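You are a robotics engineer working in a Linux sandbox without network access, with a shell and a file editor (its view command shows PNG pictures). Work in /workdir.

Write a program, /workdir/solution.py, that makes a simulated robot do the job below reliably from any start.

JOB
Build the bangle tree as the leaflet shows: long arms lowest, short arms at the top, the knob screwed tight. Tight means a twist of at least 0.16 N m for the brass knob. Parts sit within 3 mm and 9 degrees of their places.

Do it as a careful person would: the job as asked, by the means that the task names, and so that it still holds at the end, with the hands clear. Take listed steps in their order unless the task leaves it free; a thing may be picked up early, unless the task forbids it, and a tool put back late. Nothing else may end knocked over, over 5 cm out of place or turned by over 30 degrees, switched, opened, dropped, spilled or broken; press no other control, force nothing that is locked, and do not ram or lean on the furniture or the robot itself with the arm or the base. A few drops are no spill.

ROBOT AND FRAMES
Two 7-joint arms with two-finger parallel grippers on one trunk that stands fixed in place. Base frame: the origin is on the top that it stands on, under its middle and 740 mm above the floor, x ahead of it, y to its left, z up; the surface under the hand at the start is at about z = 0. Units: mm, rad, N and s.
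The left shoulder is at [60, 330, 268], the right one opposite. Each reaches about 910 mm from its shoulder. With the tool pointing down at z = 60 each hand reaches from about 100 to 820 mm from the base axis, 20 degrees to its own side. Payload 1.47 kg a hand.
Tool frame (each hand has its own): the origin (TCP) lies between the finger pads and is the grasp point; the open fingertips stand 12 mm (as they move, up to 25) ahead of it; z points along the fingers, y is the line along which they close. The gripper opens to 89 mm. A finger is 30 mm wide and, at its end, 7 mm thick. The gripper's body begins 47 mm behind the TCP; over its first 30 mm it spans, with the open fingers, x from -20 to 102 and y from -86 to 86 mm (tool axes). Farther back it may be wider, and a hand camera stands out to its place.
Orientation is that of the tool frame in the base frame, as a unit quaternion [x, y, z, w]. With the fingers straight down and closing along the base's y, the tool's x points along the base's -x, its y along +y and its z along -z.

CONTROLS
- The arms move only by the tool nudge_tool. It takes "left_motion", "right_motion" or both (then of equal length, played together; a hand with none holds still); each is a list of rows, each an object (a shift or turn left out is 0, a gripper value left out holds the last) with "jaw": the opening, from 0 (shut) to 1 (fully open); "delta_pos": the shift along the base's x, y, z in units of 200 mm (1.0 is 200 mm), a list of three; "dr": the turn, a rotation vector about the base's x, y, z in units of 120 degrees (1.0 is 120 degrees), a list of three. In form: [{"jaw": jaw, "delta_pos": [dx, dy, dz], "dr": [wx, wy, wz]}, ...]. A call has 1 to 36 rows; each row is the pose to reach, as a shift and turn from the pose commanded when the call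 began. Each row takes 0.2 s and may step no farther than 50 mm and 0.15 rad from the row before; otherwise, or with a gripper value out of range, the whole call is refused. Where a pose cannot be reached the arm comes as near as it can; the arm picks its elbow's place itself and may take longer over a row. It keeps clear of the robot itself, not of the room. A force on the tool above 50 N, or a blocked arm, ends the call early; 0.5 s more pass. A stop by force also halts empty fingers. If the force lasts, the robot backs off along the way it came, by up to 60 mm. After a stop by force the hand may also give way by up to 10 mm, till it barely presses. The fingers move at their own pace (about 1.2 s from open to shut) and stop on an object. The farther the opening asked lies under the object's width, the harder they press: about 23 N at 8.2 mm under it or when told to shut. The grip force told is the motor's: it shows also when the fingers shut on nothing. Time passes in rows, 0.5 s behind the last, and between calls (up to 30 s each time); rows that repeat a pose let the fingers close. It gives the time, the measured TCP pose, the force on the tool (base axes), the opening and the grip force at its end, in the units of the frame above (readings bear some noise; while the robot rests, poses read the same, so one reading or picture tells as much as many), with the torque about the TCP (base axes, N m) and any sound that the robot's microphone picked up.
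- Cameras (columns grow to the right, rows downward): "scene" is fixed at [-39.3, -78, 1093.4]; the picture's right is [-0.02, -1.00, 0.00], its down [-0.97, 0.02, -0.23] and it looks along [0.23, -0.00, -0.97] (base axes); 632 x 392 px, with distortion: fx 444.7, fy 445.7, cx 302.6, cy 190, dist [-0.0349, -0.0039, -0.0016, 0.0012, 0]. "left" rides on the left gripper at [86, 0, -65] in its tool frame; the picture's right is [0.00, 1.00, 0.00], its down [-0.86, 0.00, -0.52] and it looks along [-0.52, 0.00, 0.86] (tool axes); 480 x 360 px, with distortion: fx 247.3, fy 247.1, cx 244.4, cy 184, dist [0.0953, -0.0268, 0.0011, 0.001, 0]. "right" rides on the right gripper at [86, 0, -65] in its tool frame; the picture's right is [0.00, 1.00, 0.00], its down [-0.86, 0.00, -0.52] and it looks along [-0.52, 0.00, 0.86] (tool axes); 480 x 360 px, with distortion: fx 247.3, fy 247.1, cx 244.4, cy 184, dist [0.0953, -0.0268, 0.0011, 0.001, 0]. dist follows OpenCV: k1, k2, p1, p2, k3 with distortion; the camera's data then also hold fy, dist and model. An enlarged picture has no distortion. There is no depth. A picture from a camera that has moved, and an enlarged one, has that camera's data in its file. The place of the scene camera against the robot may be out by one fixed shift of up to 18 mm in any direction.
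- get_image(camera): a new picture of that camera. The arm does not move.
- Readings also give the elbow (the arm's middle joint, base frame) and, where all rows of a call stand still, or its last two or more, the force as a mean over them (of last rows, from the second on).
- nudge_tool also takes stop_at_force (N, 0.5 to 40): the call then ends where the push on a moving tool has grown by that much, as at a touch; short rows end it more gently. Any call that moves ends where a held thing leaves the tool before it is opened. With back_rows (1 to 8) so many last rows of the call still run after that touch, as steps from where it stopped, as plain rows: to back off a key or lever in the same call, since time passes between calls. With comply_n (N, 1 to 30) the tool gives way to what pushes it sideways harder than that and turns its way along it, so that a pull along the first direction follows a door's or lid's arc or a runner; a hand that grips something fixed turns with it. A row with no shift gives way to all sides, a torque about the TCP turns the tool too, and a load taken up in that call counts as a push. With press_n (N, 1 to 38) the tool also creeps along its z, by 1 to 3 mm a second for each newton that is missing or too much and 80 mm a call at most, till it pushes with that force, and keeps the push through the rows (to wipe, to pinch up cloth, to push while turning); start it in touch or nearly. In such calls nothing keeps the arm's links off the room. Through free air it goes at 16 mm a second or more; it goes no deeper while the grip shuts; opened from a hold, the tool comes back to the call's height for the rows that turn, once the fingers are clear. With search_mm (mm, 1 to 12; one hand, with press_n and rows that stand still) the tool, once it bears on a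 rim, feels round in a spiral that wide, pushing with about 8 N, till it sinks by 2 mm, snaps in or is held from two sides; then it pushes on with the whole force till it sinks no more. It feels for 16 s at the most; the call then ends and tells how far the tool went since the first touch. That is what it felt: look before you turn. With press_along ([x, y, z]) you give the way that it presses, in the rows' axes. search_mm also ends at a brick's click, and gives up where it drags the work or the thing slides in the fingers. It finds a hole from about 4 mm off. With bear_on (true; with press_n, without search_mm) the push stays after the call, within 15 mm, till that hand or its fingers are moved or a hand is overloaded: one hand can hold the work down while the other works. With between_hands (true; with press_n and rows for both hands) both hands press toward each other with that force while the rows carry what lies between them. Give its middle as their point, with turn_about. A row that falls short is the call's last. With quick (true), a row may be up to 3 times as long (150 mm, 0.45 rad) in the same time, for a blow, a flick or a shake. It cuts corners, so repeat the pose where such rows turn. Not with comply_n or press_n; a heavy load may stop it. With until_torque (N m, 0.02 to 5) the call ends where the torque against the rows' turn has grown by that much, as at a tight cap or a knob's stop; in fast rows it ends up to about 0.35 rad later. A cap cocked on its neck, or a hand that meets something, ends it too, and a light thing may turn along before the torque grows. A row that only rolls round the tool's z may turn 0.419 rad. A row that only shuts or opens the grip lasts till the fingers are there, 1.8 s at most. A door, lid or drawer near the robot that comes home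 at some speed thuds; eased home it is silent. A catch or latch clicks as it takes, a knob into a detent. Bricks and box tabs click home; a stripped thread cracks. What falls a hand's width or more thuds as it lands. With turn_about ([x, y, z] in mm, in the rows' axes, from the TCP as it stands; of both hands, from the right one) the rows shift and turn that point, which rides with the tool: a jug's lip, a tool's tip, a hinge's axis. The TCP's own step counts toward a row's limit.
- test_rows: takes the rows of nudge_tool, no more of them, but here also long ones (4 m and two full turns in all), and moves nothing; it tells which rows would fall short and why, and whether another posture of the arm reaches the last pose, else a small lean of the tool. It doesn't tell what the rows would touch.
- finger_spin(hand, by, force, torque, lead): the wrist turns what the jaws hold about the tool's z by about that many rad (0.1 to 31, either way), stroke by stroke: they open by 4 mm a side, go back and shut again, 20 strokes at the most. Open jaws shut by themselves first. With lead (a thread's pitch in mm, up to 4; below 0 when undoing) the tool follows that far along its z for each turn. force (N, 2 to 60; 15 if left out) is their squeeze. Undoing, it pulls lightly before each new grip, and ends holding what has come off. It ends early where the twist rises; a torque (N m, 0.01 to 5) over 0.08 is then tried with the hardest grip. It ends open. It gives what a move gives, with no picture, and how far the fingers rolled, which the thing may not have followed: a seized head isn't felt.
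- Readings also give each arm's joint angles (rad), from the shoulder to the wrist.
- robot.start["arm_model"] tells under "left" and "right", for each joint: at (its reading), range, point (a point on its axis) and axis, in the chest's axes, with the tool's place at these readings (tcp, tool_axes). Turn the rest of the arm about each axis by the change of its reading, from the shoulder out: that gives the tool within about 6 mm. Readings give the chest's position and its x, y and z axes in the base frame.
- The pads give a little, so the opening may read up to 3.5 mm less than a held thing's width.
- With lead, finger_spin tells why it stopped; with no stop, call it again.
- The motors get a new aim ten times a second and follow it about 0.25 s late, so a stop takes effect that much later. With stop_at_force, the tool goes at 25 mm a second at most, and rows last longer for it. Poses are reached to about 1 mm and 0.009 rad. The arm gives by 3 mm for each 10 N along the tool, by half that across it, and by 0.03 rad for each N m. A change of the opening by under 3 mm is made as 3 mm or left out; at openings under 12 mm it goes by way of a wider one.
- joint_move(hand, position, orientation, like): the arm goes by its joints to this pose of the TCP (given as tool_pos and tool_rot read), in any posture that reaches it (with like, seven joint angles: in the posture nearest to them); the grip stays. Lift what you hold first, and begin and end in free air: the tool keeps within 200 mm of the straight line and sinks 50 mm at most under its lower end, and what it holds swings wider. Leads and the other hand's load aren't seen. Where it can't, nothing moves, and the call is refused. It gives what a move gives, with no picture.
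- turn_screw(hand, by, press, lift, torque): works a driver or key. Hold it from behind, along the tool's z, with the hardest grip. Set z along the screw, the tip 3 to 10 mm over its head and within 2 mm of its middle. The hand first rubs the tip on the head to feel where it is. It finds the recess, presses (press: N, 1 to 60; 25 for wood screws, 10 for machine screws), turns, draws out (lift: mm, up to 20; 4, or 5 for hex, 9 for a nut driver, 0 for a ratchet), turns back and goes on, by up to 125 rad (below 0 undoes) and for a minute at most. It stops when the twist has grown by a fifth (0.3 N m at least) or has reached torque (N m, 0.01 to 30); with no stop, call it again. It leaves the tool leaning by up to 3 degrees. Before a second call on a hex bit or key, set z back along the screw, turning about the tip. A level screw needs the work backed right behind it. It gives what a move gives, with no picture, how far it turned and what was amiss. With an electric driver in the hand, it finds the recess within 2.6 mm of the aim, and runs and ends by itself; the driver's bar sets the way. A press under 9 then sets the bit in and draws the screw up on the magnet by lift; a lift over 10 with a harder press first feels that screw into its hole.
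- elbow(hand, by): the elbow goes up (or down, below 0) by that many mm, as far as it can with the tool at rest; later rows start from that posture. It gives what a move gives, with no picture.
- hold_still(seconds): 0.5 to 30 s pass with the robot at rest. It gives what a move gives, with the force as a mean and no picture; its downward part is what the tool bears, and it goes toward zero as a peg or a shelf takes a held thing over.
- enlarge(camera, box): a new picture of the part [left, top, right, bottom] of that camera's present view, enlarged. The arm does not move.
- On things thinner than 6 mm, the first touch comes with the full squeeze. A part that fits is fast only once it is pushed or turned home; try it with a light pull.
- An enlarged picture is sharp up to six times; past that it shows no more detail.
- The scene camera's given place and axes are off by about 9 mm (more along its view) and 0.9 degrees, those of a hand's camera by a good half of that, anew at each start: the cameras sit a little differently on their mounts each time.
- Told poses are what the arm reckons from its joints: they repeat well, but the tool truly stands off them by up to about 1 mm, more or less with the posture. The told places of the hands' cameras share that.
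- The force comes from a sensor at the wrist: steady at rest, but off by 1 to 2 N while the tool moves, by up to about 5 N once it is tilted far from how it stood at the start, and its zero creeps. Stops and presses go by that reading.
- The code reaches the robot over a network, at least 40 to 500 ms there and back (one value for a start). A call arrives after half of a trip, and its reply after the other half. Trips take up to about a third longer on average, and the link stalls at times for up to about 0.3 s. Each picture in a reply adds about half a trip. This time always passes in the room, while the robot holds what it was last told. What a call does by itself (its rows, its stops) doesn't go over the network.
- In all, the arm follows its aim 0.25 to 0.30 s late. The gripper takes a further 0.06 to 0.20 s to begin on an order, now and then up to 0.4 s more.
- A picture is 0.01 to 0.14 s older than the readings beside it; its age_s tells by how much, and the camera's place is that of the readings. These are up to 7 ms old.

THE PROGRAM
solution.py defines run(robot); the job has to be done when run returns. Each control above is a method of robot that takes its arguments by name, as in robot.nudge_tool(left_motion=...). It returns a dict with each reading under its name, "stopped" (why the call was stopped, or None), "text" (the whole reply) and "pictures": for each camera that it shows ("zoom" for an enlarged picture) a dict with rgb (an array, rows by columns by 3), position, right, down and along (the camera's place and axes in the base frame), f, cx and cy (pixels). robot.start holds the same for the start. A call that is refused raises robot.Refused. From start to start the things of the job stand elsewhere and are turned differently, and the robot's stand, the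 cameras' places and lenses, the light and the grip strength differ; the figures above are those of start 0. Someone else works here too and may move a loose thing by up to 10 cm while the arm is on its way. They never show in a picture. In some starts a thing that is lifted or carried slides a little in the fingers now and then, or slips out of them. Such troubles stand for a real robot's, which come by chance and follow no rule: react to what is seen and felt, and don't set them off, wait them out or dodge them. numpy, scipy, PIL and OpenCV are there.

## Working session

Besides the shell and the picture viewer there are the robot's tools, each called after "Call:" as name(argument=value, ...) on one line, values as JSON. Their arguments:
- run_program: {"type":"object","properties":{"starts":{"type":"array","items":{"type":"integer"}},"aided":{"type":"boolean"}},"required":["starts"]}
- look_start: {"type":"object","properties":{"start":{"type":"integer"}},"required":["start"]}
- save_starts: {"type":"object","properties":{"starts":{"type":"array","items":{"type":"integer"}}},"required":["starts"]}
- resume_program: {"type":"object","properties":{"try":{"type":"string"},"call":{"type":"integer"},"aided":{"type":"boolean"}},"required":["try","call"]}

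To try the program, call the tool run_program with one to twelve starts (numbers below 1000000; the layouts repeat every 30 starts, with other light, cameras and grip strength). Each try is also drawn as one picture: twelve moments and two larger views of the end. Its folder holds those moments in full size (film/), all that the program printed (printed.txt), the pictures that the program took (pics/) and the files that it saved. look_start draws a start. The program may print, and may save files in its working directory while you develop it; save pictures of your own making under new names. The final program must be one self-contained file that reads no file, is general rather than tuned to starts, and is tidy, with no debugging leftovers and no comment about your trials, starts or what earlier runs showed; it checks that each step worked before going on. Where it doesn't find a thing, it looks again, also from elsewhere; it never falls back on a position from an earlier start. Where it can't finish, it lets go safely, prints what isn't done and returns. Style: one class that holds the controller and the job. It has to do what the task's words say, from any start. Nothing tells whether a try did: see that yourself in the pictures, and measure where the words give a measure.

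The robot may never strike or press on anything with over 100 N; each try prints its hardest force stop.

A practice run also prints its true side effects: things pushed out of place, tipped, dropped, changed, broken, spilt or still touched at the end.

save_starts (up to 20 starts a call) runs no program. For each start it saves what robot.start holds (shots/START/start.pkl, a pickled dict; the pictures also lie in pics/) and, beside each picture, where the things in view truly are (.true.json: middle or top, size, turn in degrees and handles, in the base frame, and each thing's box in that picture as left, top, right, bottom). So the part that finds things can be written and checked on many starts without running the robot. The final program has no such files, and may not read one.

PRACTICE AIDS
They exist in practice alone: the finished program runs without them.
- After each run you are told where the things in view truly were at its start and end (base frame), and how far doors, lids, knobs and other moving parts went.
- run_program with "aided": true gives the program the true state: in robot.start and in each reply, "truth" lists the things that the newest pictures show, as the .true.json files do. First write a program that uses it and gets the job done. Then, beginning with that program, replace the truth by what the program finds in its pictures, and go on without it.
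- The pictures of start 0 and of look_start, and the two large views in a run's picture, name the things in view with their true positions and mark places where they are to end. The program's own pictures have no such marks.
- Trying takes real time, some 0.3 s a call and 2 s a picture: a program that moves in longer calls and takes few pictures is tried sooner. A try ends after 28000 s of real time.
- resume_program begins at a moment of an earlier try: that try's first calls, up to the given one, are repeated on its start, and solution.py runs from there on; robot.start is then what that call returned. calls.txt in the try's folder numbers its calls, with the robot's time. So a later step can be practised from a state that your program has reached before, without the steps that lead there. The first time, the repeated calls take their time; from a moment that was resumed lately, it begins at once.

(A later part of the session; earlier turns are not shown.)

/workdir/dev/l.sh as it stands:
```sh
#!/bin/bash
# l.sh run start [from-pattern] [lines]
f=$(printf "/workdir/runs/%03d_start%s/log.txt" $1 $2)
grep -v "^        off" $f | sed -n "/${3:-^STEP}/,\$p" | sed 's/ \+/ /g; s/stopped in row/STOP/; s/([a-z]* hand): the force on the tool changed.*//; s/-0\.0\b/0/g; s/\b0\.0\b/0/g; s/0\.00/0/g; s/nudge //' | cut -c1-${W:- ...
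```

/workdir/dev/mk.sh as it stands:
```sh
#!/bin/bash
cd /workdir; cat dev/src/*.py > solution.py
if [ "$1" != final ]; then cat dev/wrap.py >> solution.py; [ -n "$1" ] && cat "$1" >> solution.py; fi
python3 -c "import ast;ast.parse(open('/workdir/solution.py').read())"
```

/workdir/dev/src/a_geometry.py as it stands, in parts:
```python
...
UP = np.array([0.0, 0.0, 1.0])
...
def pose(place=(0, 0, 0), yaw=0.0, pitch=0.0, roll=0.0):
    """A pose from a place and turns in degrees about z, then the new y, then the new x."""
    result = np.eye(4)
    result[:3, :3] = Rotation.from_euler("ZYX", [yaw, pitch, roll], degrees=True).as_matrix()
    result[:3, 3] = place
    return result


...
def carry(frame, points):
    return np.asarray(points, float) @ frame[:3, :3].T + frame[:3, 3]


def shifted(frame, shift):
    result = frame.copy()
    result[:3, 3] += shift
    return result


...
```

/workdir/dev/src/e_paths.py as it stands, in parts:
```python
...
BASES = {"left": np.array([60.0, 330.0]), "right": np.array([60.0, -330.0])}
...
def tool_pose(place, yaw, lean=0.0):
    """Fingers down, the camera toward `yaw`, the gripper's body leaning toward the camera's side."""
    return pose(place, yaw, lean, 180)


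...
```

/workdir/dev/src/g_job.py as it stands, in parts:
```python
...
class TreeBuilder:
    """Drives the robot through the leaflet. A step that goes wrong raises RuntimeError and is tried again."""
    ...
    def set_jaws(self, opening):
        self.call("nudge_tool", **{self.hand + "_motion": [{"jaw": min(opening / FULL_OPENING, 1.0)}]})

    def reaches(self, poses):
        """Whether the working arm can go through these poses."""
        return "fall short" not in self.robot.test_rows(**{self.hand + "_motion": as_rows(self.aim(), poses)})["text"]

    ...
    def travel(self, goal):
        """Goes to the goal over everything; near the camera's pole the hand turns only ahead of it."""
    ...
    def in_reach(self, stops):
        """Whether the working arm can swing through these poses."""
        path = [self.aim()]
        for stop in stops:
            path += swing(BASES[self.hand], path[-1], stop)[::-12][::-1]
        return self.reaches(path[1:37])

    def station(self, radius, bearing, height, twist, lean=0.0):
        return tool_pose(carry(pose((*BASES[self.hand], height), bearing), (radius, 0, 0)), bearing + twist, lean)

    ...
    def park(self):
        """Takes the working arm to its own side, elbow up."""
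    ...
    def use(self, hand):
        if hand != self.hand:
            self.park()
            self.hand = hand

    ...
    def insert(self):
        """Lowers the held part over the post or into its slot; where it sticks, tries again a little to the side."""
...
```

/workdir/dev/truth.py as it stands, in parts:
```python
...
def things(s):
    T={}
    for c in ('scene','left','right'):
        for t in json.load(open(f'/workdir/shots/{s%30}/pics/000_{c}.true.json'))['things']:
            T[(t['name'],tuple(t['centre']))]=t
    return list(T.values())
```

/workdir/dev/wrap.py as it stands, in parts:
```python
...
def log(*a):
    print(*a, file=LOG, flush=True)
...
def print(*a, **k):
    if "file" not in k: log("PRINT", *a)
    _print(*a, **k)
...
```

Call:
run_program(starts=[9,29,3])

```text
start 9: the program ran to its end; ended at 141 s after 115 calls; force stops 0; side effects: none; picture: runs/025_start9/film.png
truly, at the start (base frame, mm): marble foot middle [217.0, -345.0, 98.0], turned 15.0 degrees; pin dish middle [383.0, -537.0, 20.0], turned -132.0 degrees; pale hub middle [428.0, -343.0, 11.0], turned 177.0 degrees; long arm middle [397.0, -163.0, 14.0], turned -23.0 degrees; long arm middle [343.0, -263.0, 14.0], turned -87.0 degrees; long arm middle [357.0, -94.0, 14.0], turned 4.0 degrees; long arm middle [430.0, -45.0, 14.0], turned -2.0 degrees; spool middle [233.0, -498.0, 16.0], turned -78.0 degrees; dark hub middle [154.0, -510.0, 11.0], turned 105.0 degrees; medium arm middle [453.0, 18.0, 14.0], turned 15.0 degrees; medium arm middle [377.0, 41.0, 14.0], turned 75.0 degrees; medium arm middle [61.0, -256.0, 14.0], turned -178.0 degrees; medium arm middle [99.0, -214.0, 14.0], turned 3.0 degrees; short arm middle [169.0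, -127.0, 14.0], turned 35.0 degrees; short arm middle [146.0, -56.0, 14.0], turned -15.0 degrees; short arm middle [174.0, 5.0, 14.0], turned -172.0 degrees
truly, at the end (base frame, mm): marble foot middle [217.0, -345.0, 98.0], turned 15.0 degrees; pin dish middle [383.0, -537.0, 20.0], turned -132.0 degrees; pale hub middle [428.0, -343.0, 11.0], turned 177.0 degrees; long arm middle [397.0, -163.0, 14.0], turned -23.0 degrees; long arm middle [343.0, -263.0, 14.0], turned -87.0 degrees; long arm middle [357.0, -94.0, 14.0], turned 4.0 degrees; long arm middle [430.0, -45.0, 14.0], turned -2.0 degrees; spool middle [233.0, -498.0, 16.0], turned -78.0 degrees; dark hub middle [154.0, -510.0, 11.0], turned 105.0 degrees; medium arm middle [453.0, 18.0, 14.0], turned 15.0 degrees; medium arm middle [377.0, 41.0, 14.0], turned 75.0 degrees; medium arm middle [61.0, -256.0, 14.0], turned -178.0 degrees; medium arm middle [99.0, -214.0, 14.0], turned 3.0 degrees; pale hub middle [214.0, -660.0, 11.0], turned -111.0 degrees; short arm middle [169.0, -127.0, 14.0], turned 35.0 degrees; short arm middle [146.0, -56.0, 14.0], turned -15.0 degrees
AttributeError: 'NoneType' object has no attribute 'part'

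start 29: the program ran to its end; ended at 119 s after 68 calls; force stops 0; side effects: none; picture: runs/025_start29/film.png
truly, at the start (base frame, mm): marble foot middle [427.0, 92.0, 98.0], turned 1.0 degrees; pin dish middle [440.0, -145.0, 20.0], turned 90.0 degrees; pale hub middle [263.0, 72.0, 11.0], turned 35.0 degrees; long arm middle [443.0, 208.0, 14.0], turned 7.0 degrees; long arm middle [426.0, 261.0, 14.0], turned -10.0 degrees; long arm middle [466.0, 328.0, 14.0], turned 17.0 degrees; long arm middle [335.0, 308.0, 14.0], turned -175.0 degrees; spool middle [220.0, -103.0, 16.0], turned 74.0 degrees; dark hub middle [184.0, -200.0, 11.0], turned 55.0 degrees; medium arm middle [355.0, 368.0, 14.0], turned 12.0 degrees; medium arm middle [473.0, 479.0, 14.0], turned -87.0 degrees; medium arm middle [306.0, 173.0, 14.0], turned -108.0 degrees; medium arm middle [173.0, 232.0, 14.0], turned -152.0 degrees; spool middle [180.0, -28.0, 16.0], turned 88.0 degrees; pale hub middle [289.0, -305.0, 11.0], turned 156.0 degrees; short arm middle [180.0, 300.0, 14.0], turned -17.0 degrees
truly, at the end (base frame, mm): marble foot middle [416.0, 12.0, 98.0], turned 1.0 degrees; pin dish middle [440.0, -145.0, 20.0], turned 90.0 degrees; pale hub middle [263.0, 72.0, 11.0], turned 35.0 degrees; long arm middle [443.0, 208.0, 14.0], turned 7.0 degrees; long arm middle [426.0, 261.0, 14.0], turned -10.0 degrees; long arm middle [466.0, 328.0, 14.0], turned 17.0 degrees; long arm middle [335.0, 308.0, 14.0], turned -175.0 degrees; dark hub middle [184.0, -200.0, 11.0], turned 55.0 degrees; medium arm middle [355.0, 368.0, 14.0], turned 12.0 degrees; medium arm middle [473.0, 479.0, 14.0], turned -87.0 degrees; medium arm middle [306.0, 173.0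, 14.0], turned -108.0 degrees; medium arm middle [173.0, 232.0, 14.0], turned -152.0 degrees; spool middle [180.0, -28.0, 16.0], turned 88.0 degrees; pale hub middle [289.0, -305.0, 11.0], turned 156.0 degrees; short arm middle [180.0, 300.0, 14.0], turned -17.0 degrees; short arm middle [271.0, 260.0, 14.0], turned -15.0 degrees
RuntimeError: the foot isn't where it was

start 3: the program ran to its end; ended at 277 s after 193 calls; force stops 0; side effects: none; picture: runs/025_start3/film.png
truly, at the start (base frame, mm): marble foot middle [230.0, -365.0, 98.0], turned -63.0 degrees; pin dish middle [370.0, -614.0, 20.0], turned 102.0 degrees; pale hub middle [47.0, -553.0, 11.0], turned -175.0 degrees; long arm middle [361.0, -372.0, 14.0], turned 82.0 degrees; long arm middle [306.0, -201.0, 14.0], turned -1.0 degrees; long arm middle [282.0, -146.0, 14.0], turned -177.0 degrees; long arm middle [512.0, -108.0, 14.0], turned -19.0 degrees; spool middle [404.0, -483.0, 16.0], turned -83.0 degrees; dark hub middle [192.0, -540.0, 11.0], turned -34.0 degrees; medium arm middle [354.0, -102.0, 14.0], turned -8.0 degrees; medium arm middle [343.0, -28.0, 14.0], turned 92.0 degrees; spool middle [144.0, -731.0, 16.0], turned 86.0 degrees; pale hub middle [343.0, -752.0, 11.0], turned 62.0 degrees; short arm middle [243.0, -100.0, 14.0], turned 19.0 degrees; short arm middle [127.0, -13.0, 14.0], turned -5.0 degrees; short arm middle [255.0, 19.0, 14.0], turned -33.0 degrees
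truly, at the end (base frame, mm): pin dish middle [370.0, -614.0, 20.0], turned 102.0 degrees; long arm middle [245.0, -637.0, 14.0], turned -54.0 degrees; long arm middle [306.0, -201.0, 14.0], turned -1.0 degrees; long arm middle [282.0, -146.0, 14.0], turned -177.0 degrees; long arm middle [512.0, -108.0, 14.0], turned -19.0 degrees; spool middle [404.0, -483.0, 16.0], turned -83.0 degrees; dark hub middle [192.0, -540.0, 11.0], turned -34.0 degrees; medium arm middle [354.0, -102.0, 14.0], turned -8.0 degrees; medium arm middle [357.0, -16.0, 14.0], turned -133.0 degrees; medium arm middle [160.0, -237.0, 14.0], turned 3.0 degrees; medium arm middle [157.0, -195.0, 14.0], turned 1.0 degrees; spool middle [144.0, -731.0, 16.0], turned 86.0 degrees; pale hub middle [343.0, -752.0, 11.0], turned 62.0 degrees; short arm middle [107.0, -128.0, 14.0], turned 154.0 degrees; short arm middle [243.0, -100.0, 14.0], turned 19.0 degrees; short arm middle [127.0, -13.0, 14.0], turned -5.0 degrees
toppled: []
toppled: []
toppled: []
```

```bash
cd /workdir; W=250 dev/l.sh 25 9 "STEP rolled" 12; grep -c "not in reach" runs/025_start9/log.txt;  W=150 dev/l.sh 25 3 "STEP topple long" 22;  tail -22 runs/025_start29/log.txt | head -8 | cut -c1-200
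```

```text
STEP rolled medium arm [62.2 -254.3 0|-179.4 0 0]
 not in reach r 13 [293.3 -612.0 36.3|-44.4 42.0 180.0] right hand would fall short: row 3, 4, 5, 6, 7 (row 3: the arm would meet the robot's body; short by 76.0 mm and 0.489 rad; another posture of the arm reaches the last pose)
 not in reach r 4 [16.0 -249.3 35.5|-163.8 39.5 -156.4] right hand would fall short: row 3, 4 (row 3: the arm would meet the robot's body; short by 76.0 mm and 0.489 rad; no clear posture reaches the last pose from here)
 not in reach r 9 [269.7 -30.1 36.9|45.6 30.0 180.0] right hand would fall short: row 3, 4, 5, 6 (row 3: the arm would meet the robot's body; short by 84.0 mm and 0.489 rad; another posture of the arm reaches the last pose)
 not in reach r 4 [20.0 -248.3 35.9|-169.2 28.4 -159.4] right hand would fall short: row 3, 4 (row 3: the arm would meet the robot's body; short by 84.0 mm and 0.489 rad; no clear posture reaches the last pose from here)
 not in reach r 10 [358.1 -420.9 39.7|0.6 30.0 180.0] right hand would fall short: row 2, 3, 4, 5, 6, 7 (row 2: the arm would meet the robot's body; short by 36.0 mm and 0.349 rad; another posture of the arm reaches the last pose)
 not in reach r 4 [80.2 -243.0 36.9|-16.4 25.1 144.2] right hand would fall short: row 2, 3, 4 (row 2: the arm would meet the robot's body; short by 36.0 mm and 0.349 rad; no clear posture reaches the last pose from here)
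 not in reach r 9 [268.6 -29.1 39.7|45.6 30.0 180.0] right hand would fall short: row 3, 4, 5, 6, 7, 8, 9 (row 3: the arm would meet the robot's body; short by 26.0 mm and 0.157 rad; another posture of the arm reaches the last pose)
 not in reach r 4 [20.0 -243.7 36.9|-162.3 25.1 -144.2] right hand would fall short: row 3, 4 (row 3: the arm would meet the robot's body; short by 26.0 mm and 0.157 rad; no clear posture reaches the last pose from here)
 not in reach r 13 [294.6 -610.7 38.7|-44.4 42.0 180.0] right hand would fall short: row 3, 4, 5, 7, 8, 9, 10, 11, 12, 13 (row 3: the arm would meet the robot's body; short by 26.0 mm and 0.175 rad; another posture of the arm reaches the last pose)
 not in reach r 4 [15.9 -245.3 36.6|-153.8 34.6 -139.9] right hand would fall short: row 3, 4 (row 3: the arm would meet the robot's body; short by 26.0 mm and 0.175 rad; no clear posture reaches the last pose from here)
 not in reach r 13 [293.0 -612.3 31.4|-44.4 42.0 180.0] right hand would fall short: row 2, 3, 4, 5, 6, 7 (row 2: the arm would meet the robot's body; short by 37.0 mm and 0.175 rad; another posture of the arm reaches the last pose)
44
STEP topple long arm
 not in reach r 9 [239.5 -643.5 27.2|-97.4 0 -180.0] right hand would fall short: row 3, 4, 5, 6, 7, 8, 9 (row 3: joint 2, 7 at its end (1 is at the s
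 not in reach r 4 [358.1 -373.3 27.2|-97.4 0 180.0] right hand would fall short: row 3, 4 (row 3: joint 2, 7 at its end (1 is at the shoulder); short 
 not in reach r 6 [240.5 -636.5 27.2|-97.4 0 -180.0] right hand would fall short: row 5, 6 (row 5: the arm would meet the robot's body; short by 39.0 
 plan long arm right move cost 0.4 take [358.1 -373.3 27.2|82.6 0 180.0] give [237.9 -637.2 27.2|-52.4 0 180.0]
 t133.7 r 1 [235.8 -404.7 259.4|99.7 -30.8 -179.7] F [ 0.7 -0.3 0.1] o 21.6 j3 -0.3 j7 -2.4 e 523 
 t136.9 r 12 [358.3 -373.0 81.8|82.8 0.1 -179.9] F [ 0.7 -0.3 -0.1] o 21.6 j3 0.2 j7 -1.7 e 563 
 fit [17] ['long arm'] share 0.76 n 231 (0.09 -0.14 -0.09|-0.02 -0.02 -0.47) [361.2 -372.2 -0.1|82.1 0 0]
 t139.7 r 3 [360.8 -376.4 62.2|82.4 0 -179.9] F [ 0.6 -0.1 -0.1] o 21.6 j3 0.2 j7 -1.7 e 565 
 t141.9 r 7 [360.4 -375.5 27.2|81.9 0 179.9] F [ 0.7 -0.1 -0.2] o 21.6 j3 0.2 j7 -1.6 e 564 
 t143.4 r 1 [360.3 -375.5 27.2|81.9 0 179.9] F [ 0.6 -0.1 -0.3] o 7.9 j3 0.2 j7 -1.6 e 564 
 t149.5 r 26 [221.0 -651.0 49.2|-52.4 -0.1 -132.2] F [ 0.9 -0.1 -0.3] o 7.9 j3 -0.3 j7 -1.2 e 526 
 t150.9 r 3 [222.1 -649.4 30.1|-52.4 -0.1 -132.2] F [ 0.9 -0.2 0. ] o 7.9 j3 -0.3 j7 -1.2 e 518 
 t152.1 r 1 [222.2 -649.2 30.4|-52.3 -0.1 -132.3] F [1.5 0.4 1.6] o 23.5 j3 -0.3 j7 -1.2 e 519 
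 t153.7 r 4 [221.6 -649.4 70.6|-52.4 -0.1 -132.3] F [ 0.8 -0.1 -0.1] o 24.0 j3 -0.3 j7 -1.1 e 535 
 t156.8 r 11 [221.5 -649.3 270.3|-52.4 -0.1 -132.3] F [ 1.1 -0.2 -0.1] o 24.0 j3 -0.4 j7 -0.7 e 564 
 t157.8 r 1 [221.5 -649.4 270.3|-52.4 0.3 -132.0] F [ 1. 0. -0.2] o 13.9 j3 -0.4 j7 -0.7 e 564 
 t163.9 r 25 [237.2 -403.5 239.5|100.1 -31.2 -179.8] F [ 0.9 -0.5 0. ] o 13.9 j3 -0.2 j7 -2.5 e 531 
 fit [18] ['foot'] share 0.95 n 170 (-0.38 0.35 -0.80|0.01 0.24 0.32) [229.4 -364.9 -0.8|27.9 0.2 0]
 t166.9 r 3 [236.9 -404.2 259.7|99.8 -30.8 -179.8] F [ 0.7 -0.4 -0.1] o 13.9 j3 -0.2 j7 -2.5 e 530 
 fit [19, 20] ['foot'] share 0.95 n 209 (-0.58 0.08 -0.09|0.03 0.15 -0.43) [229.8 -365.1 -0.1|27.4 0.1 0]
 not in reach r 3 [241.5 -615.0 239.7|-120.0 -31.0 180.0] right hand would fall short: row 3 (row 3: the arm would meet the robot's body; short by 14.
    t72.5 r nudge 19 [371.4 -110.4 329.5|35.1 0.2 -179.8] F [-0.2  0.  -0.2] o 13.9 j3 0.9 j7 -0.5 e 517 
    t78.2 r nudge 19 [372.5 -111.0 329.9|144.9 -0.2 180.0] F [-0.3  0.2 -0.1] o 13.9 j3 0.7 j7 -2.2 e 551 
    t83.0 r nudge 15 [230.1 -34.5 379.5|69.9 -24.8 -180.0] F [-0.6  0.  -0.3] o 13.9 j3 0.6 j7 -0.9 e 434 
    t116.9 r nudge 10 [406.3 57.2 259.7|60.1 -31.1 -179.9] F [-0.5 -0.1 -0.3] o 13.9 j3 1.3 j7 -1.1 e 489 
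      fit [14, 15] ['foot'] share 0.12 n 26 (-0.35 0.31 -0.00|0.01 0.01 -11.19) [433.4 79.3 -0.0|-21.4 0.0 0.0]
elf.reply["time_s"], "call", self.robot.n); return super().advance()
                                                                                                                                                                  ~~~~~~~~~~~~~~~^^
  File "solution.py", line 1584, in advance
```

```bash
cd /workdir; cat dev/truth.py | head -20; python3 - <<'EOF'
import sys; sys.path.insert(0,'dev')
import glob,json,numpy as np
for s in range(30):
    seen=[]
    for f in glob.glob(f'shots/{s}/**/*.true.json',recursive=True):
        J=json.load(open(f)); J=J if isinstance(J,list) else J.get('things',J)
        for t in J:
            p=t.get('middle') or t.get('top')
            if p and not any(np.allclose(p,q) for _,q,_ in seen): seen.append((t.get('name'),p,t.get('turn_deg',t.get('turn'))))
    near=[(n,[round(x) for x in p[:2]],round(min(np.hypot(p[0]-60,abs(p[1])-330),999)),round(np.hypot(*p[:2])),a) for n,p,a in seen if np.hypot(p[0]-60,abs(p[1])-330)<150 or np.hypot(*p[:2])<130]
    print(s,len(seen),' '.join(f"{n}{p}b{d}p{e}t{a:.0f};" for n,p,d,e,a in near))
EOF
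```

```text
import json
def things(s):
    T={}
    for c in ('scene','left','right'):
        for t in json.load(open(f'/workdir/shots/{s%30}/pics/000_{c}.true.json'))['things']:
            T[(t['name'],tuple(t['centre']))]=t
    return list(T.values())
0 0 
1 0 
2 0 
3 0 
4 0 
5 0 
6 0 
7 0 
8 0 
9 0 
10 0 
11 0 
12 0 
13 0 
14 0 
15 0 
16 0 
17 0 
18 0 
19 0 
20 0 
21 0 
22 0 
23 0 
24 0 
25 0 
26 0 
27 0 
28 0 
29 0 
```

```bash
cd /workdir; python3 - <<'EOF'
import sys; sys.path.insert(0,'dev')
from truth import things
import numpy as np
print(things(0)[3])
for s in range(30):
    T=things(s); o=[]
    for t in T:
        p=t['centre']; d=np.hypot(p[0]-60,abs(p[1])-330); a=[v for k,v in t.items() if 'turn' in k or 'yaw' in k][0]
        if d<150 or np.hypot(*p[:2])<130: o.append(f"{t['name']}({p[0]:.0f},{p[1]:.0f})b{d:.0f}p{np.hypot(*p[:2]):.0f}t{a:.0f}")
    print(s,len(T),' '.join(o))
EOF
```

```text
{'name': 'long arm', 'centre': [454.0, -16.0, 14.0], 'size': [103.0, 16.0, 28.0], 'yaw': -113.0, 'tilt': 0, 'foot_top_z': [0.0, 29.0], 'box': [365, 125, 425, 157]}
0 16 pale hub(118,-210)b133p241t179 medium arm(122,-5)b331p122t-1
1 16 medium arm(34,100)b231p106t103
2 16 
3 16 short arm(127,-13)b324p128t-5
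4 16 medium arm(119,193)b149p227t-13 short arm(166,322)b106p362t34
5 16 pale hub(124,38)b299p130t74
6 16 spool(193,-320)b133p374t-113
7 16 
8 16 short arm(118,-206)b137p237t4
9 16 medium arm(61,-256)b74p263t-178 medium arm(99,-214)b122p236t3
10 16 
11 16 pin dish(194,-377)b142p424t-11
12 16 short arm(116,-32)b303p120t29
13 16 pale hub(207,-316)b148p378t74
14 16 
15 16 short arm(119,10)b325p119t-6
16 16 spool(91,-238)b97p255t-80
17 16 medium arm(102,51)b282p114t-124
18 16 medium arm(81,-67)b264p105t74
19 16 medium arm(186,-265)b142p324t159 short arm(91,-58)b274p108t-36
20 16 
21 16 short arm(155,220)b145p269t142
22 16 pale hub(132,-444)b135p463t-78 medium arm(206,-336)b146p394t6
23 16 dark hub(114,-205)b136p235t166 medium arm(122,-8)b328p122t13 pale hub(116,-443)b126p458t-81
24 16 pale hub(62,-456)b126p460t104 short arm(188,-294)b133p349t-19
25 16 
26 16 short arm(109,44)b290p118t-72
27 16 spool(166,-391)b122p425t-93
28 16 pale hub(91,-224)b110p242t-153
29 16 medium arm(173,232)b150p289t-152 short arm(180,300)b124p350t-17
```

```bash
cd /workdir; cat > dev/job_probe.py <<'EOF'
def JOB(d):
    import re
    d.use("left"); d.set_jaws(22); d.use("right"); d.set_jaws(22); d.park()
    d.travel(d.station(380, 10, 300, 0))
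    out = []
    def code(goal):
        back = shifted(goal, 90 * UP - 40 * goal[:3, 2])
        ok = TreeBuilder.in_reach.__get__(Record(hand=d.hand, aim=d.aim, reaches=lambda p: TreeBuilder.reaches(d, p)))([back, goal])
        t = " ".join(d.robot.last["text"].split())
        out.append((goal, ok, t))
        return "o" if ok else "+" if "another posture" in t else "."
    WHICH = int(abs(d.robot.start["left_tool_pos"][0]) * 10) % 1
    for bearing, tdir in ((90, 30), (90, 60), (30, 30), (-60, -60)):
        for cam, tilts in ((0, (0, 20, 42)), (180, (0, 20, 40, 55, 66)), (90, (20, 35, 48)), (-90, (35, 48))):
            for tilt in tilts:
                row = ""
                for r in (60, 75, 90, 105, 120, 135, 150):
                    tip = carry(pose((*BASES["right"], 15), bearing), (r, 0, 0))
                    goal = pose(tip, tdir, tilt) @ tool_pose((0, 0, 0), cam) @ pose(-24 * UP)
                    row += code(goal)
                log("bearing", bearing, "dir", tdir, "cam", cam, "tilt", tilt, row)
    pickle.dump(out, open("probe.pkl", "wb"))
EOF
dev/mk.sh dev/job_probe.py
```

```text
(no output)
```

Call:
run_program(starts=[9])

```text
start 9: the program ran to its end; ended at 63 s after 374 calls; force stops 0; side effects: none; picture: runs/026_start9/film.png
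truly, at the start (base frame, mm): marble foot middle [217.0, -345.0, 98.0], turned 15.0 degrees; pin dish middle [383.0, -537.0, 20.0], turned -132.0 degrees; pale hub middle [428.0, -343.0, 11.0], turned 177.0 degrees; long arm middle [397.0, -163.0, 14.0], turned -23.0 degrees; long arm middle [343.0, -263.0, 14.0], turned -87.0 degrees; long arm middle [357.0, -94.0, 14.0], turned 4.0 degrees; long arm middle [430.0, -45.0, 14.0], turned -2.0 degrees; spool middle [233.0, -498.0, 16.0], turned -78.0 degrees; dark hub middle [154.0, -510.0, 11.0], turned 105.0 degrees; medium arm middle [453.0, 18.0, 14.0], turned 15.0 degrees; medium arm middle [377.0, 41.0, 14.0], turned 75.0 degrees; medium arm middle [61.0, -256.0, 14.0], turned -178.0 degrees; medium arm middle [99.0, -214.0, 14.0], turned 3.0 degrees; short arm middle [169.0, -127.0, 14.0], turned 35.0 degrees; short arm middle [146.0, -56.0, 14.0], turned -15.0 degrees; short arm middle [174.0, 5.0, 14.0], turned -172.0 degrees
truly, at the end (base frame, mm): marble foot middle [217.0, -345.0, 98.0], turned 15.0 degrees; pin dish middle [383.0, -537.0, 20.0], turned -132.0 degrees; pale hub middle [428.0, -343.0, 11.0], turned 177.0 degrees; long arm middle [397.0, -163.0, 14.0], turned -23.0 degrees; long arm middle [343.0, -263.0, 14.0], turned -87.0 degrees; long arm middle [357.0, -94.0, 14.0], turned 4.0 degrees; long arm middle [430.0, -45.0, 14.0], turned -2.0 degrees; spool middle [233.0, -498.0, 16.0], turned -78.0 degrees; dark hub middle [154.0, -510.0, 11.0], turned 105.0 degrees; medium arm middle [453.0, 18.0, 14.0], turned 15.0 degrees; medium arm middle [377.0, 41.0, 14.0], turned 75.0 degrees; spool middle [429.0, -671.0, 16.0], turned 7.0 degrees; pale hub middle [214.0, -660.0, 11.0],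 turned -111.0 degrees; short arm middle [169.0, -127.0, 14.0], turned 35.0 degrees; short arm middle [146.0, -56.0, 14.0], turned -15.0 degrees; short arm middle [174.0, 5.0, 14.0], turned -172.0 degrees
```

```bash
cd /workdir; grep "^bearing" runs/026_start9/log.txt | awk '{k=$2"/"$4; a[k]=a[k]" c"$6"t"$8":"$9} END{for(k in a) print k, a[k]}'; tail -3 runs/026_start9/log.txt | cut -c1-200
```

```text
30/30  c0t0:.....++ c0t20:...oooo c0t42:..+oooo c180t0:....... c180t20:.....oo c180t40:..+oooo c180t55:..ooooo c180t66:..ooooo c90t20:....ooo c90t35:...oooo c90t48:...oooo c-90t35:...oooo c-90t48:...oooo
90/30  c0t0:.....++ c0t20:....ooo c0t42:..ooooo c180t0:.....++ c180t20:....+++ c180t40:..++++o c180t55:..++ooo c180t66:..ooooo c90t20:...oooo c90t35:..ooooo c90t48:..ooooo c-90t35:..ooooo c-90t48:..ooooo
-60/-60  c0t0:.....++ c0t20:..ooooo c0t42:..ooooo c180t0:....... c180t20:.....oo c180t40:..ooooo c180t55:..ooooo c180t66:.++++oo c90t20:....ooo c90t35:...oooo c90t48:..ooooo c-90t35:...oooo c-90t48:..ooooo
90/60  c0t0:.....++ c0t20:..ooooo c0t42:..ooooo c180t0:....... c180t20:.....++ c180t40:..++ooo c180t55:..+oooo c180t66:.+++ooo c90t20:...oooo c90t35:..ooooo c90t48:..ooooo c-90t35:..ooooo c-90t48:..ooooo
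bearing -60 dir -60 cam -90 tilt 35 ...oooo
bearing -60 dir -60 cam -90 tilt 48 ..ooooo
wall 566 cpu 5 {'test_rows': [367, 537.5], 'nudge_tool': [5, 15.7], 'joint_move': [2, 9.2]}
```

```bash
cd /workdir && wc -l dev/src/*.py && cat dev/mk.sh && ls dev && cat dev/src/a_geometry.py
```

```text
   60 dev/src/a_geometry.py
  101 dev/src/b_shapes.py
  141 dev/src/c_fit.py
  201 dev/src/d_find.py
   82 dev/src/e_paths.py
  150 dev/src/f_room.py
  883 dev/src/g_job.py
 1618 total
#!/bin/bash
cd /workdir; cat dev/src/*.py > solution.py
if [ "$1" != final ]; then cat dev/wrap.py >> solution.py; [ -n "$1" ] && cat "$1" >> solution.py; fi
python3 -c "import ast;ast.parse(open('/workdir/solution.py').read())"
ba.py
base.py
ed.py
g_job_v1.py
job_probe.py
job_right.py
l.sh
lay.py
lib.py
mk.sh
mont.py
old_kinematics.py
p1.py
probe_head.py
rect.py
s.sh
seatstat.py
sim.py
src
src_024
t1.py
t10.py
t11.py
t12.py
t13.py
t14.py
t2.py
t3.py
t4.py
t5.py
t6.py
t7.py
t8.py
t9.py
tile.py
truth.py
v.py
wrap.py
"""Builds the bangle tree: dish, three hubs with four arms each, two spools and the knob.

Poses are 4 x 4 matrices in the base frame (mm). Parts are found by colour, then measured by
laying edge models of them over enlarged pictures from the hand cameras.
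"""
from contextlib import suppress
from functools import lru_cache
from itertools import product
from types import SimpleNamespace as Record

import cv2
import numpy as np
from numpy.linalg import inv, norm
from scipy.optimize import least_squares
from scipy.spatial import ConvexHull
from scipy.spatial.transform import Rotation

UP = np.array([0.0, 0.0, 1.0])


# ------------------------------------------------------------------ poses

def pose(place=(0, 0, 0), yaw=0.0, pitch=0.0, roll=0.0):
    """A pose from a place and turns in degrees about z, then the new y, then the new x."""
    result = np.eye(4)
    result[:3, :3] = Rotation.from_euler("ZYX", [yaw, pitch, roll], degrees=True).as_matrix()
    result[:3, 3] = place
    return result


def from_vector(vector):
    """A pose from a shift and a rotation vector."""
    result = np.eye(4)
    result[:3, :3] = cv2.Rodrigues(np.array(vector[3:], float))[0]
    result[:3, 3] = vector[:3]
    return result


def to_vector(frame):
    return np.r_[frame[:3, 3], Rotation.from_matrix(frame[:3, :3]).as_rotvec()]


def carry(frame, points):
    return np.asarray(points, float) @ frame[:3, :3].T + frame[:3, 3]


def shifted(frame, shift):
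    result = frame.copy()
    result[:3, 3] += shift
    return result


def heading(vector):
    return np.degrees(np.arctan2(vector[1], vector[0]))


def wrap(angle, period=360.0):
    return (angle + period / 2) % period - period / 2
```

```bash
cd /workdir && cat dev/src/b_shapes.py
```

```text
# ------------------------------------------------------------------ shapes

def box(xs, ys, zs):
    return np.array(list(product(xs, ys, zs)), float)


def ring(radius, z, count=24, start=0.0, end=360.0):
    angles = np.radians(np.linspace(start, end, count + 1))
    return np.c_[radius * np.cos(angles), radius * np.sin(angles), np.full(count + 1, float(z))]


def drum(radius, low, high):
    return np.r_[ring(radius, low), ring(radius, high)]


def square(half, z):
    return np.array([[half, half, z], [-half, half, z], [-half, -half, z], [half, -half, z], [half, half, z]])


def faces(corners):
    """The planes (outward normal, offset) that bound the convex body with these corners."""
    return np.unique(ConvexHull(corners).equations.round(6), axis=0)


def shape(lines, bodies, tubes=(), spacing=1.25):
    """An edge model: polylines, convex bodies that hide them, and tubes (radius, low, high) for outlines."""
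    points, tangents = [], []
    for line in lines:
        line = np.array(line, float)
        for a, b in zip(line[:-1], line[1:]):
            count = max(1, round(norm(b - a) / spacing))
            points += [a + (b - a) * (i + 0.5) / count for i in range(count)]
            tangents += [(b - a) / norm(b - a)] * count
    return Record(points=np.array(points), tangents=np.array(tangents), tubes=tubes, spacing=spacing,
                  pieces=bodies, bodies=[faces(body) for body in bodies], corners=np.vstack(bodies))


def arm_shape(length, rest, head=7.25, half=8.0, bar=4.0, top=17.9, foot=1.8, knee=15.35, hook_x=8.7, hook_z=27.9,
              tip_x=-0.1, tip_z=26.0, toe_x=2.65, toe_z=4.7):
    """An arm along x with its head at the low end and its hook up, then brought into the pose `rest`."""
    a, b, e = -length / 2, -length / 2 + head, length / 2
    lines = [[(a, -half, top), (a, half, top)], [(a, -half, foot), (a, half, foot)],
             [(e - knee, -bar, top), (e - knee, bar, top)], [(e - toe_x, -bar, toe_z), (e - toe_x, bar, toe_z)]]
    for side in (-1, 1):
        w, n = side * half, side * bar
        lines += [[(a, w, z), (b, w, z), (b, n, z), (e - knee, n, z)] for z in (foot, top)]
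        lines += [[(x, w, foot), (x, w, top)] for x in (a, b)]
        lines += [[(e - knee, n, top), (e - hook_x, n, hook_z)], [(e - hook_x + 2, n, 28.5), (e - 2, n, 28.5)],
                  [(e - tip_x, n, tip_z), (e - toe_x, n, toe_z), (e - knee, n, foot)]]
    hook = [(e - x, y, z) for y in (-bar, bar) for x, z in
            ((knee, foot), (knee, top), (hook_x, hook_z), (2, 28.5), (tip_x, tip_z), (toe_x, toe_z))]
    bodies = [box((a, b), (-half, half), (foot, top)), box((a, e - knee), (-bar, bar), (foot, top)), hook]
    return shape([carry(rest, line) for line in lines], [carry(rest, body) for body in bodies])


def hub_shape(hole_turn, rim=29.0, top=22.0, hole=4.8, inner=11.1, outer=18.9, half=8.3, neck=4.3, floor=4.0):
    """A hub with T-slots along x and y and a square hole."""
    lip, gap = np.sqrt(rim ** 2 - neck ** 2), np.degrees(np.arcsin(neck / rim))
    side = [(lip, neck, top), (outer, neck, top), (outer, half, top), (inner, half, top)]
    slot = side + [(x, -y, z) for x, y, z in side[::-1]]
    slot += [(lip, -neck, floor), (lip, neck, floor), (lip, neck, top)]
    lines = [carry(pose(yaw=hole_turn), square(hole, top)), ring(rim, 0, 96)]
    for turn in range(0, 360, 90):
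        lines += [carry(pose(yaw=turn), slot), ring(rim, top, 30, turn + gap, turn + 90 - gap)]
    return shape(lines, [drum(rim - 0.35, 0, top)], [(rim, 0, top)])


def spool_shape(rim=24.0, top=32.0, flange=4.5, waist=13.1, hole=7.0):
    lines = [ring(rim, z, 96) for z in (0, flange, top - flange, top)] + [ring(hole, top, 48)]
    tubes = [(rim, 0, flange), (rim, top - flange, top), (waist, flange, top - flange)]
    return shape(lines, [drum(*tube) for tube in tubes], tubes)


def dish_shape(rim=56.0, inside=51.8, edge=13.0, boss=15.8, top=40.0, hole=7.0, low=0.2, brim=39.5):
    lines = [ring(rim, low, 128), ring(rim, edge, 128), ring(inside, edge, 128), ring(boss, brim, 64), ring(hole, top, 48)]
    tubes = [(rim, low, edge), (boss, edge, brim)]
    return shape(lines, [drum(*tube) for tube in tubes], tubes, spacing=2.0)


def knob_shape(rim=23.0, flange=3.9, body=14.55, shoulder=19.8, crown=11.0, top=27.0):
    lines = [ring(rim, 0, 96), ring(rim, flange, 96), ring(body, flange, 64), ring(body, shoulder, 64)]
    tubes = [(rim, 0, flange), (body, flange, shoulder)]
    return shape(lines, [drum(*tubes[0]), np.r_[drum(*tubes[1]), ring(crown, top)]], tubes)


def post_shape(low=16.0, half=4.45, shoulder=181.9, stud=3.0, stud_low=186.0, stud_high=194.5, tip=2.07, top=196.0):
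    """The square post with its threaded stud, from the height `low` up."""
    lines = [[corner, corner + UP * (shoulder - low)] for corner in square(half, low)[:4]]
    lines += [square(half, shoulder), ring(tip, top, 12)]
    bodies = [np.r_[square(half, low), square(half, shoulder), square(stud, stud_low - 1)], drum(stud, shoulder, stud_high)]
    return shape(lines, bodies, [(stud, stud_low, stud_high)])


def foot_shape(rim=74.68, top=15.7, low=3.1, **post):
    post = post_shape(**post)
    disc = shape([ring(rim, top, 160), ring(rim, low, 160)], [drum(rim, low, top)], spacing=3.0)
    return Record(points=np.r_[disc.points, post.points], tangents=np.r_[disc.tangents, post.tangents],
                  tubes=post.tubes, spacing=post.spacing, bodies=disc.bodies + post.bodies, pieces=disc.pieces + post.pieces,
                  corners=np.r_[disc.corners, post.corners])
```

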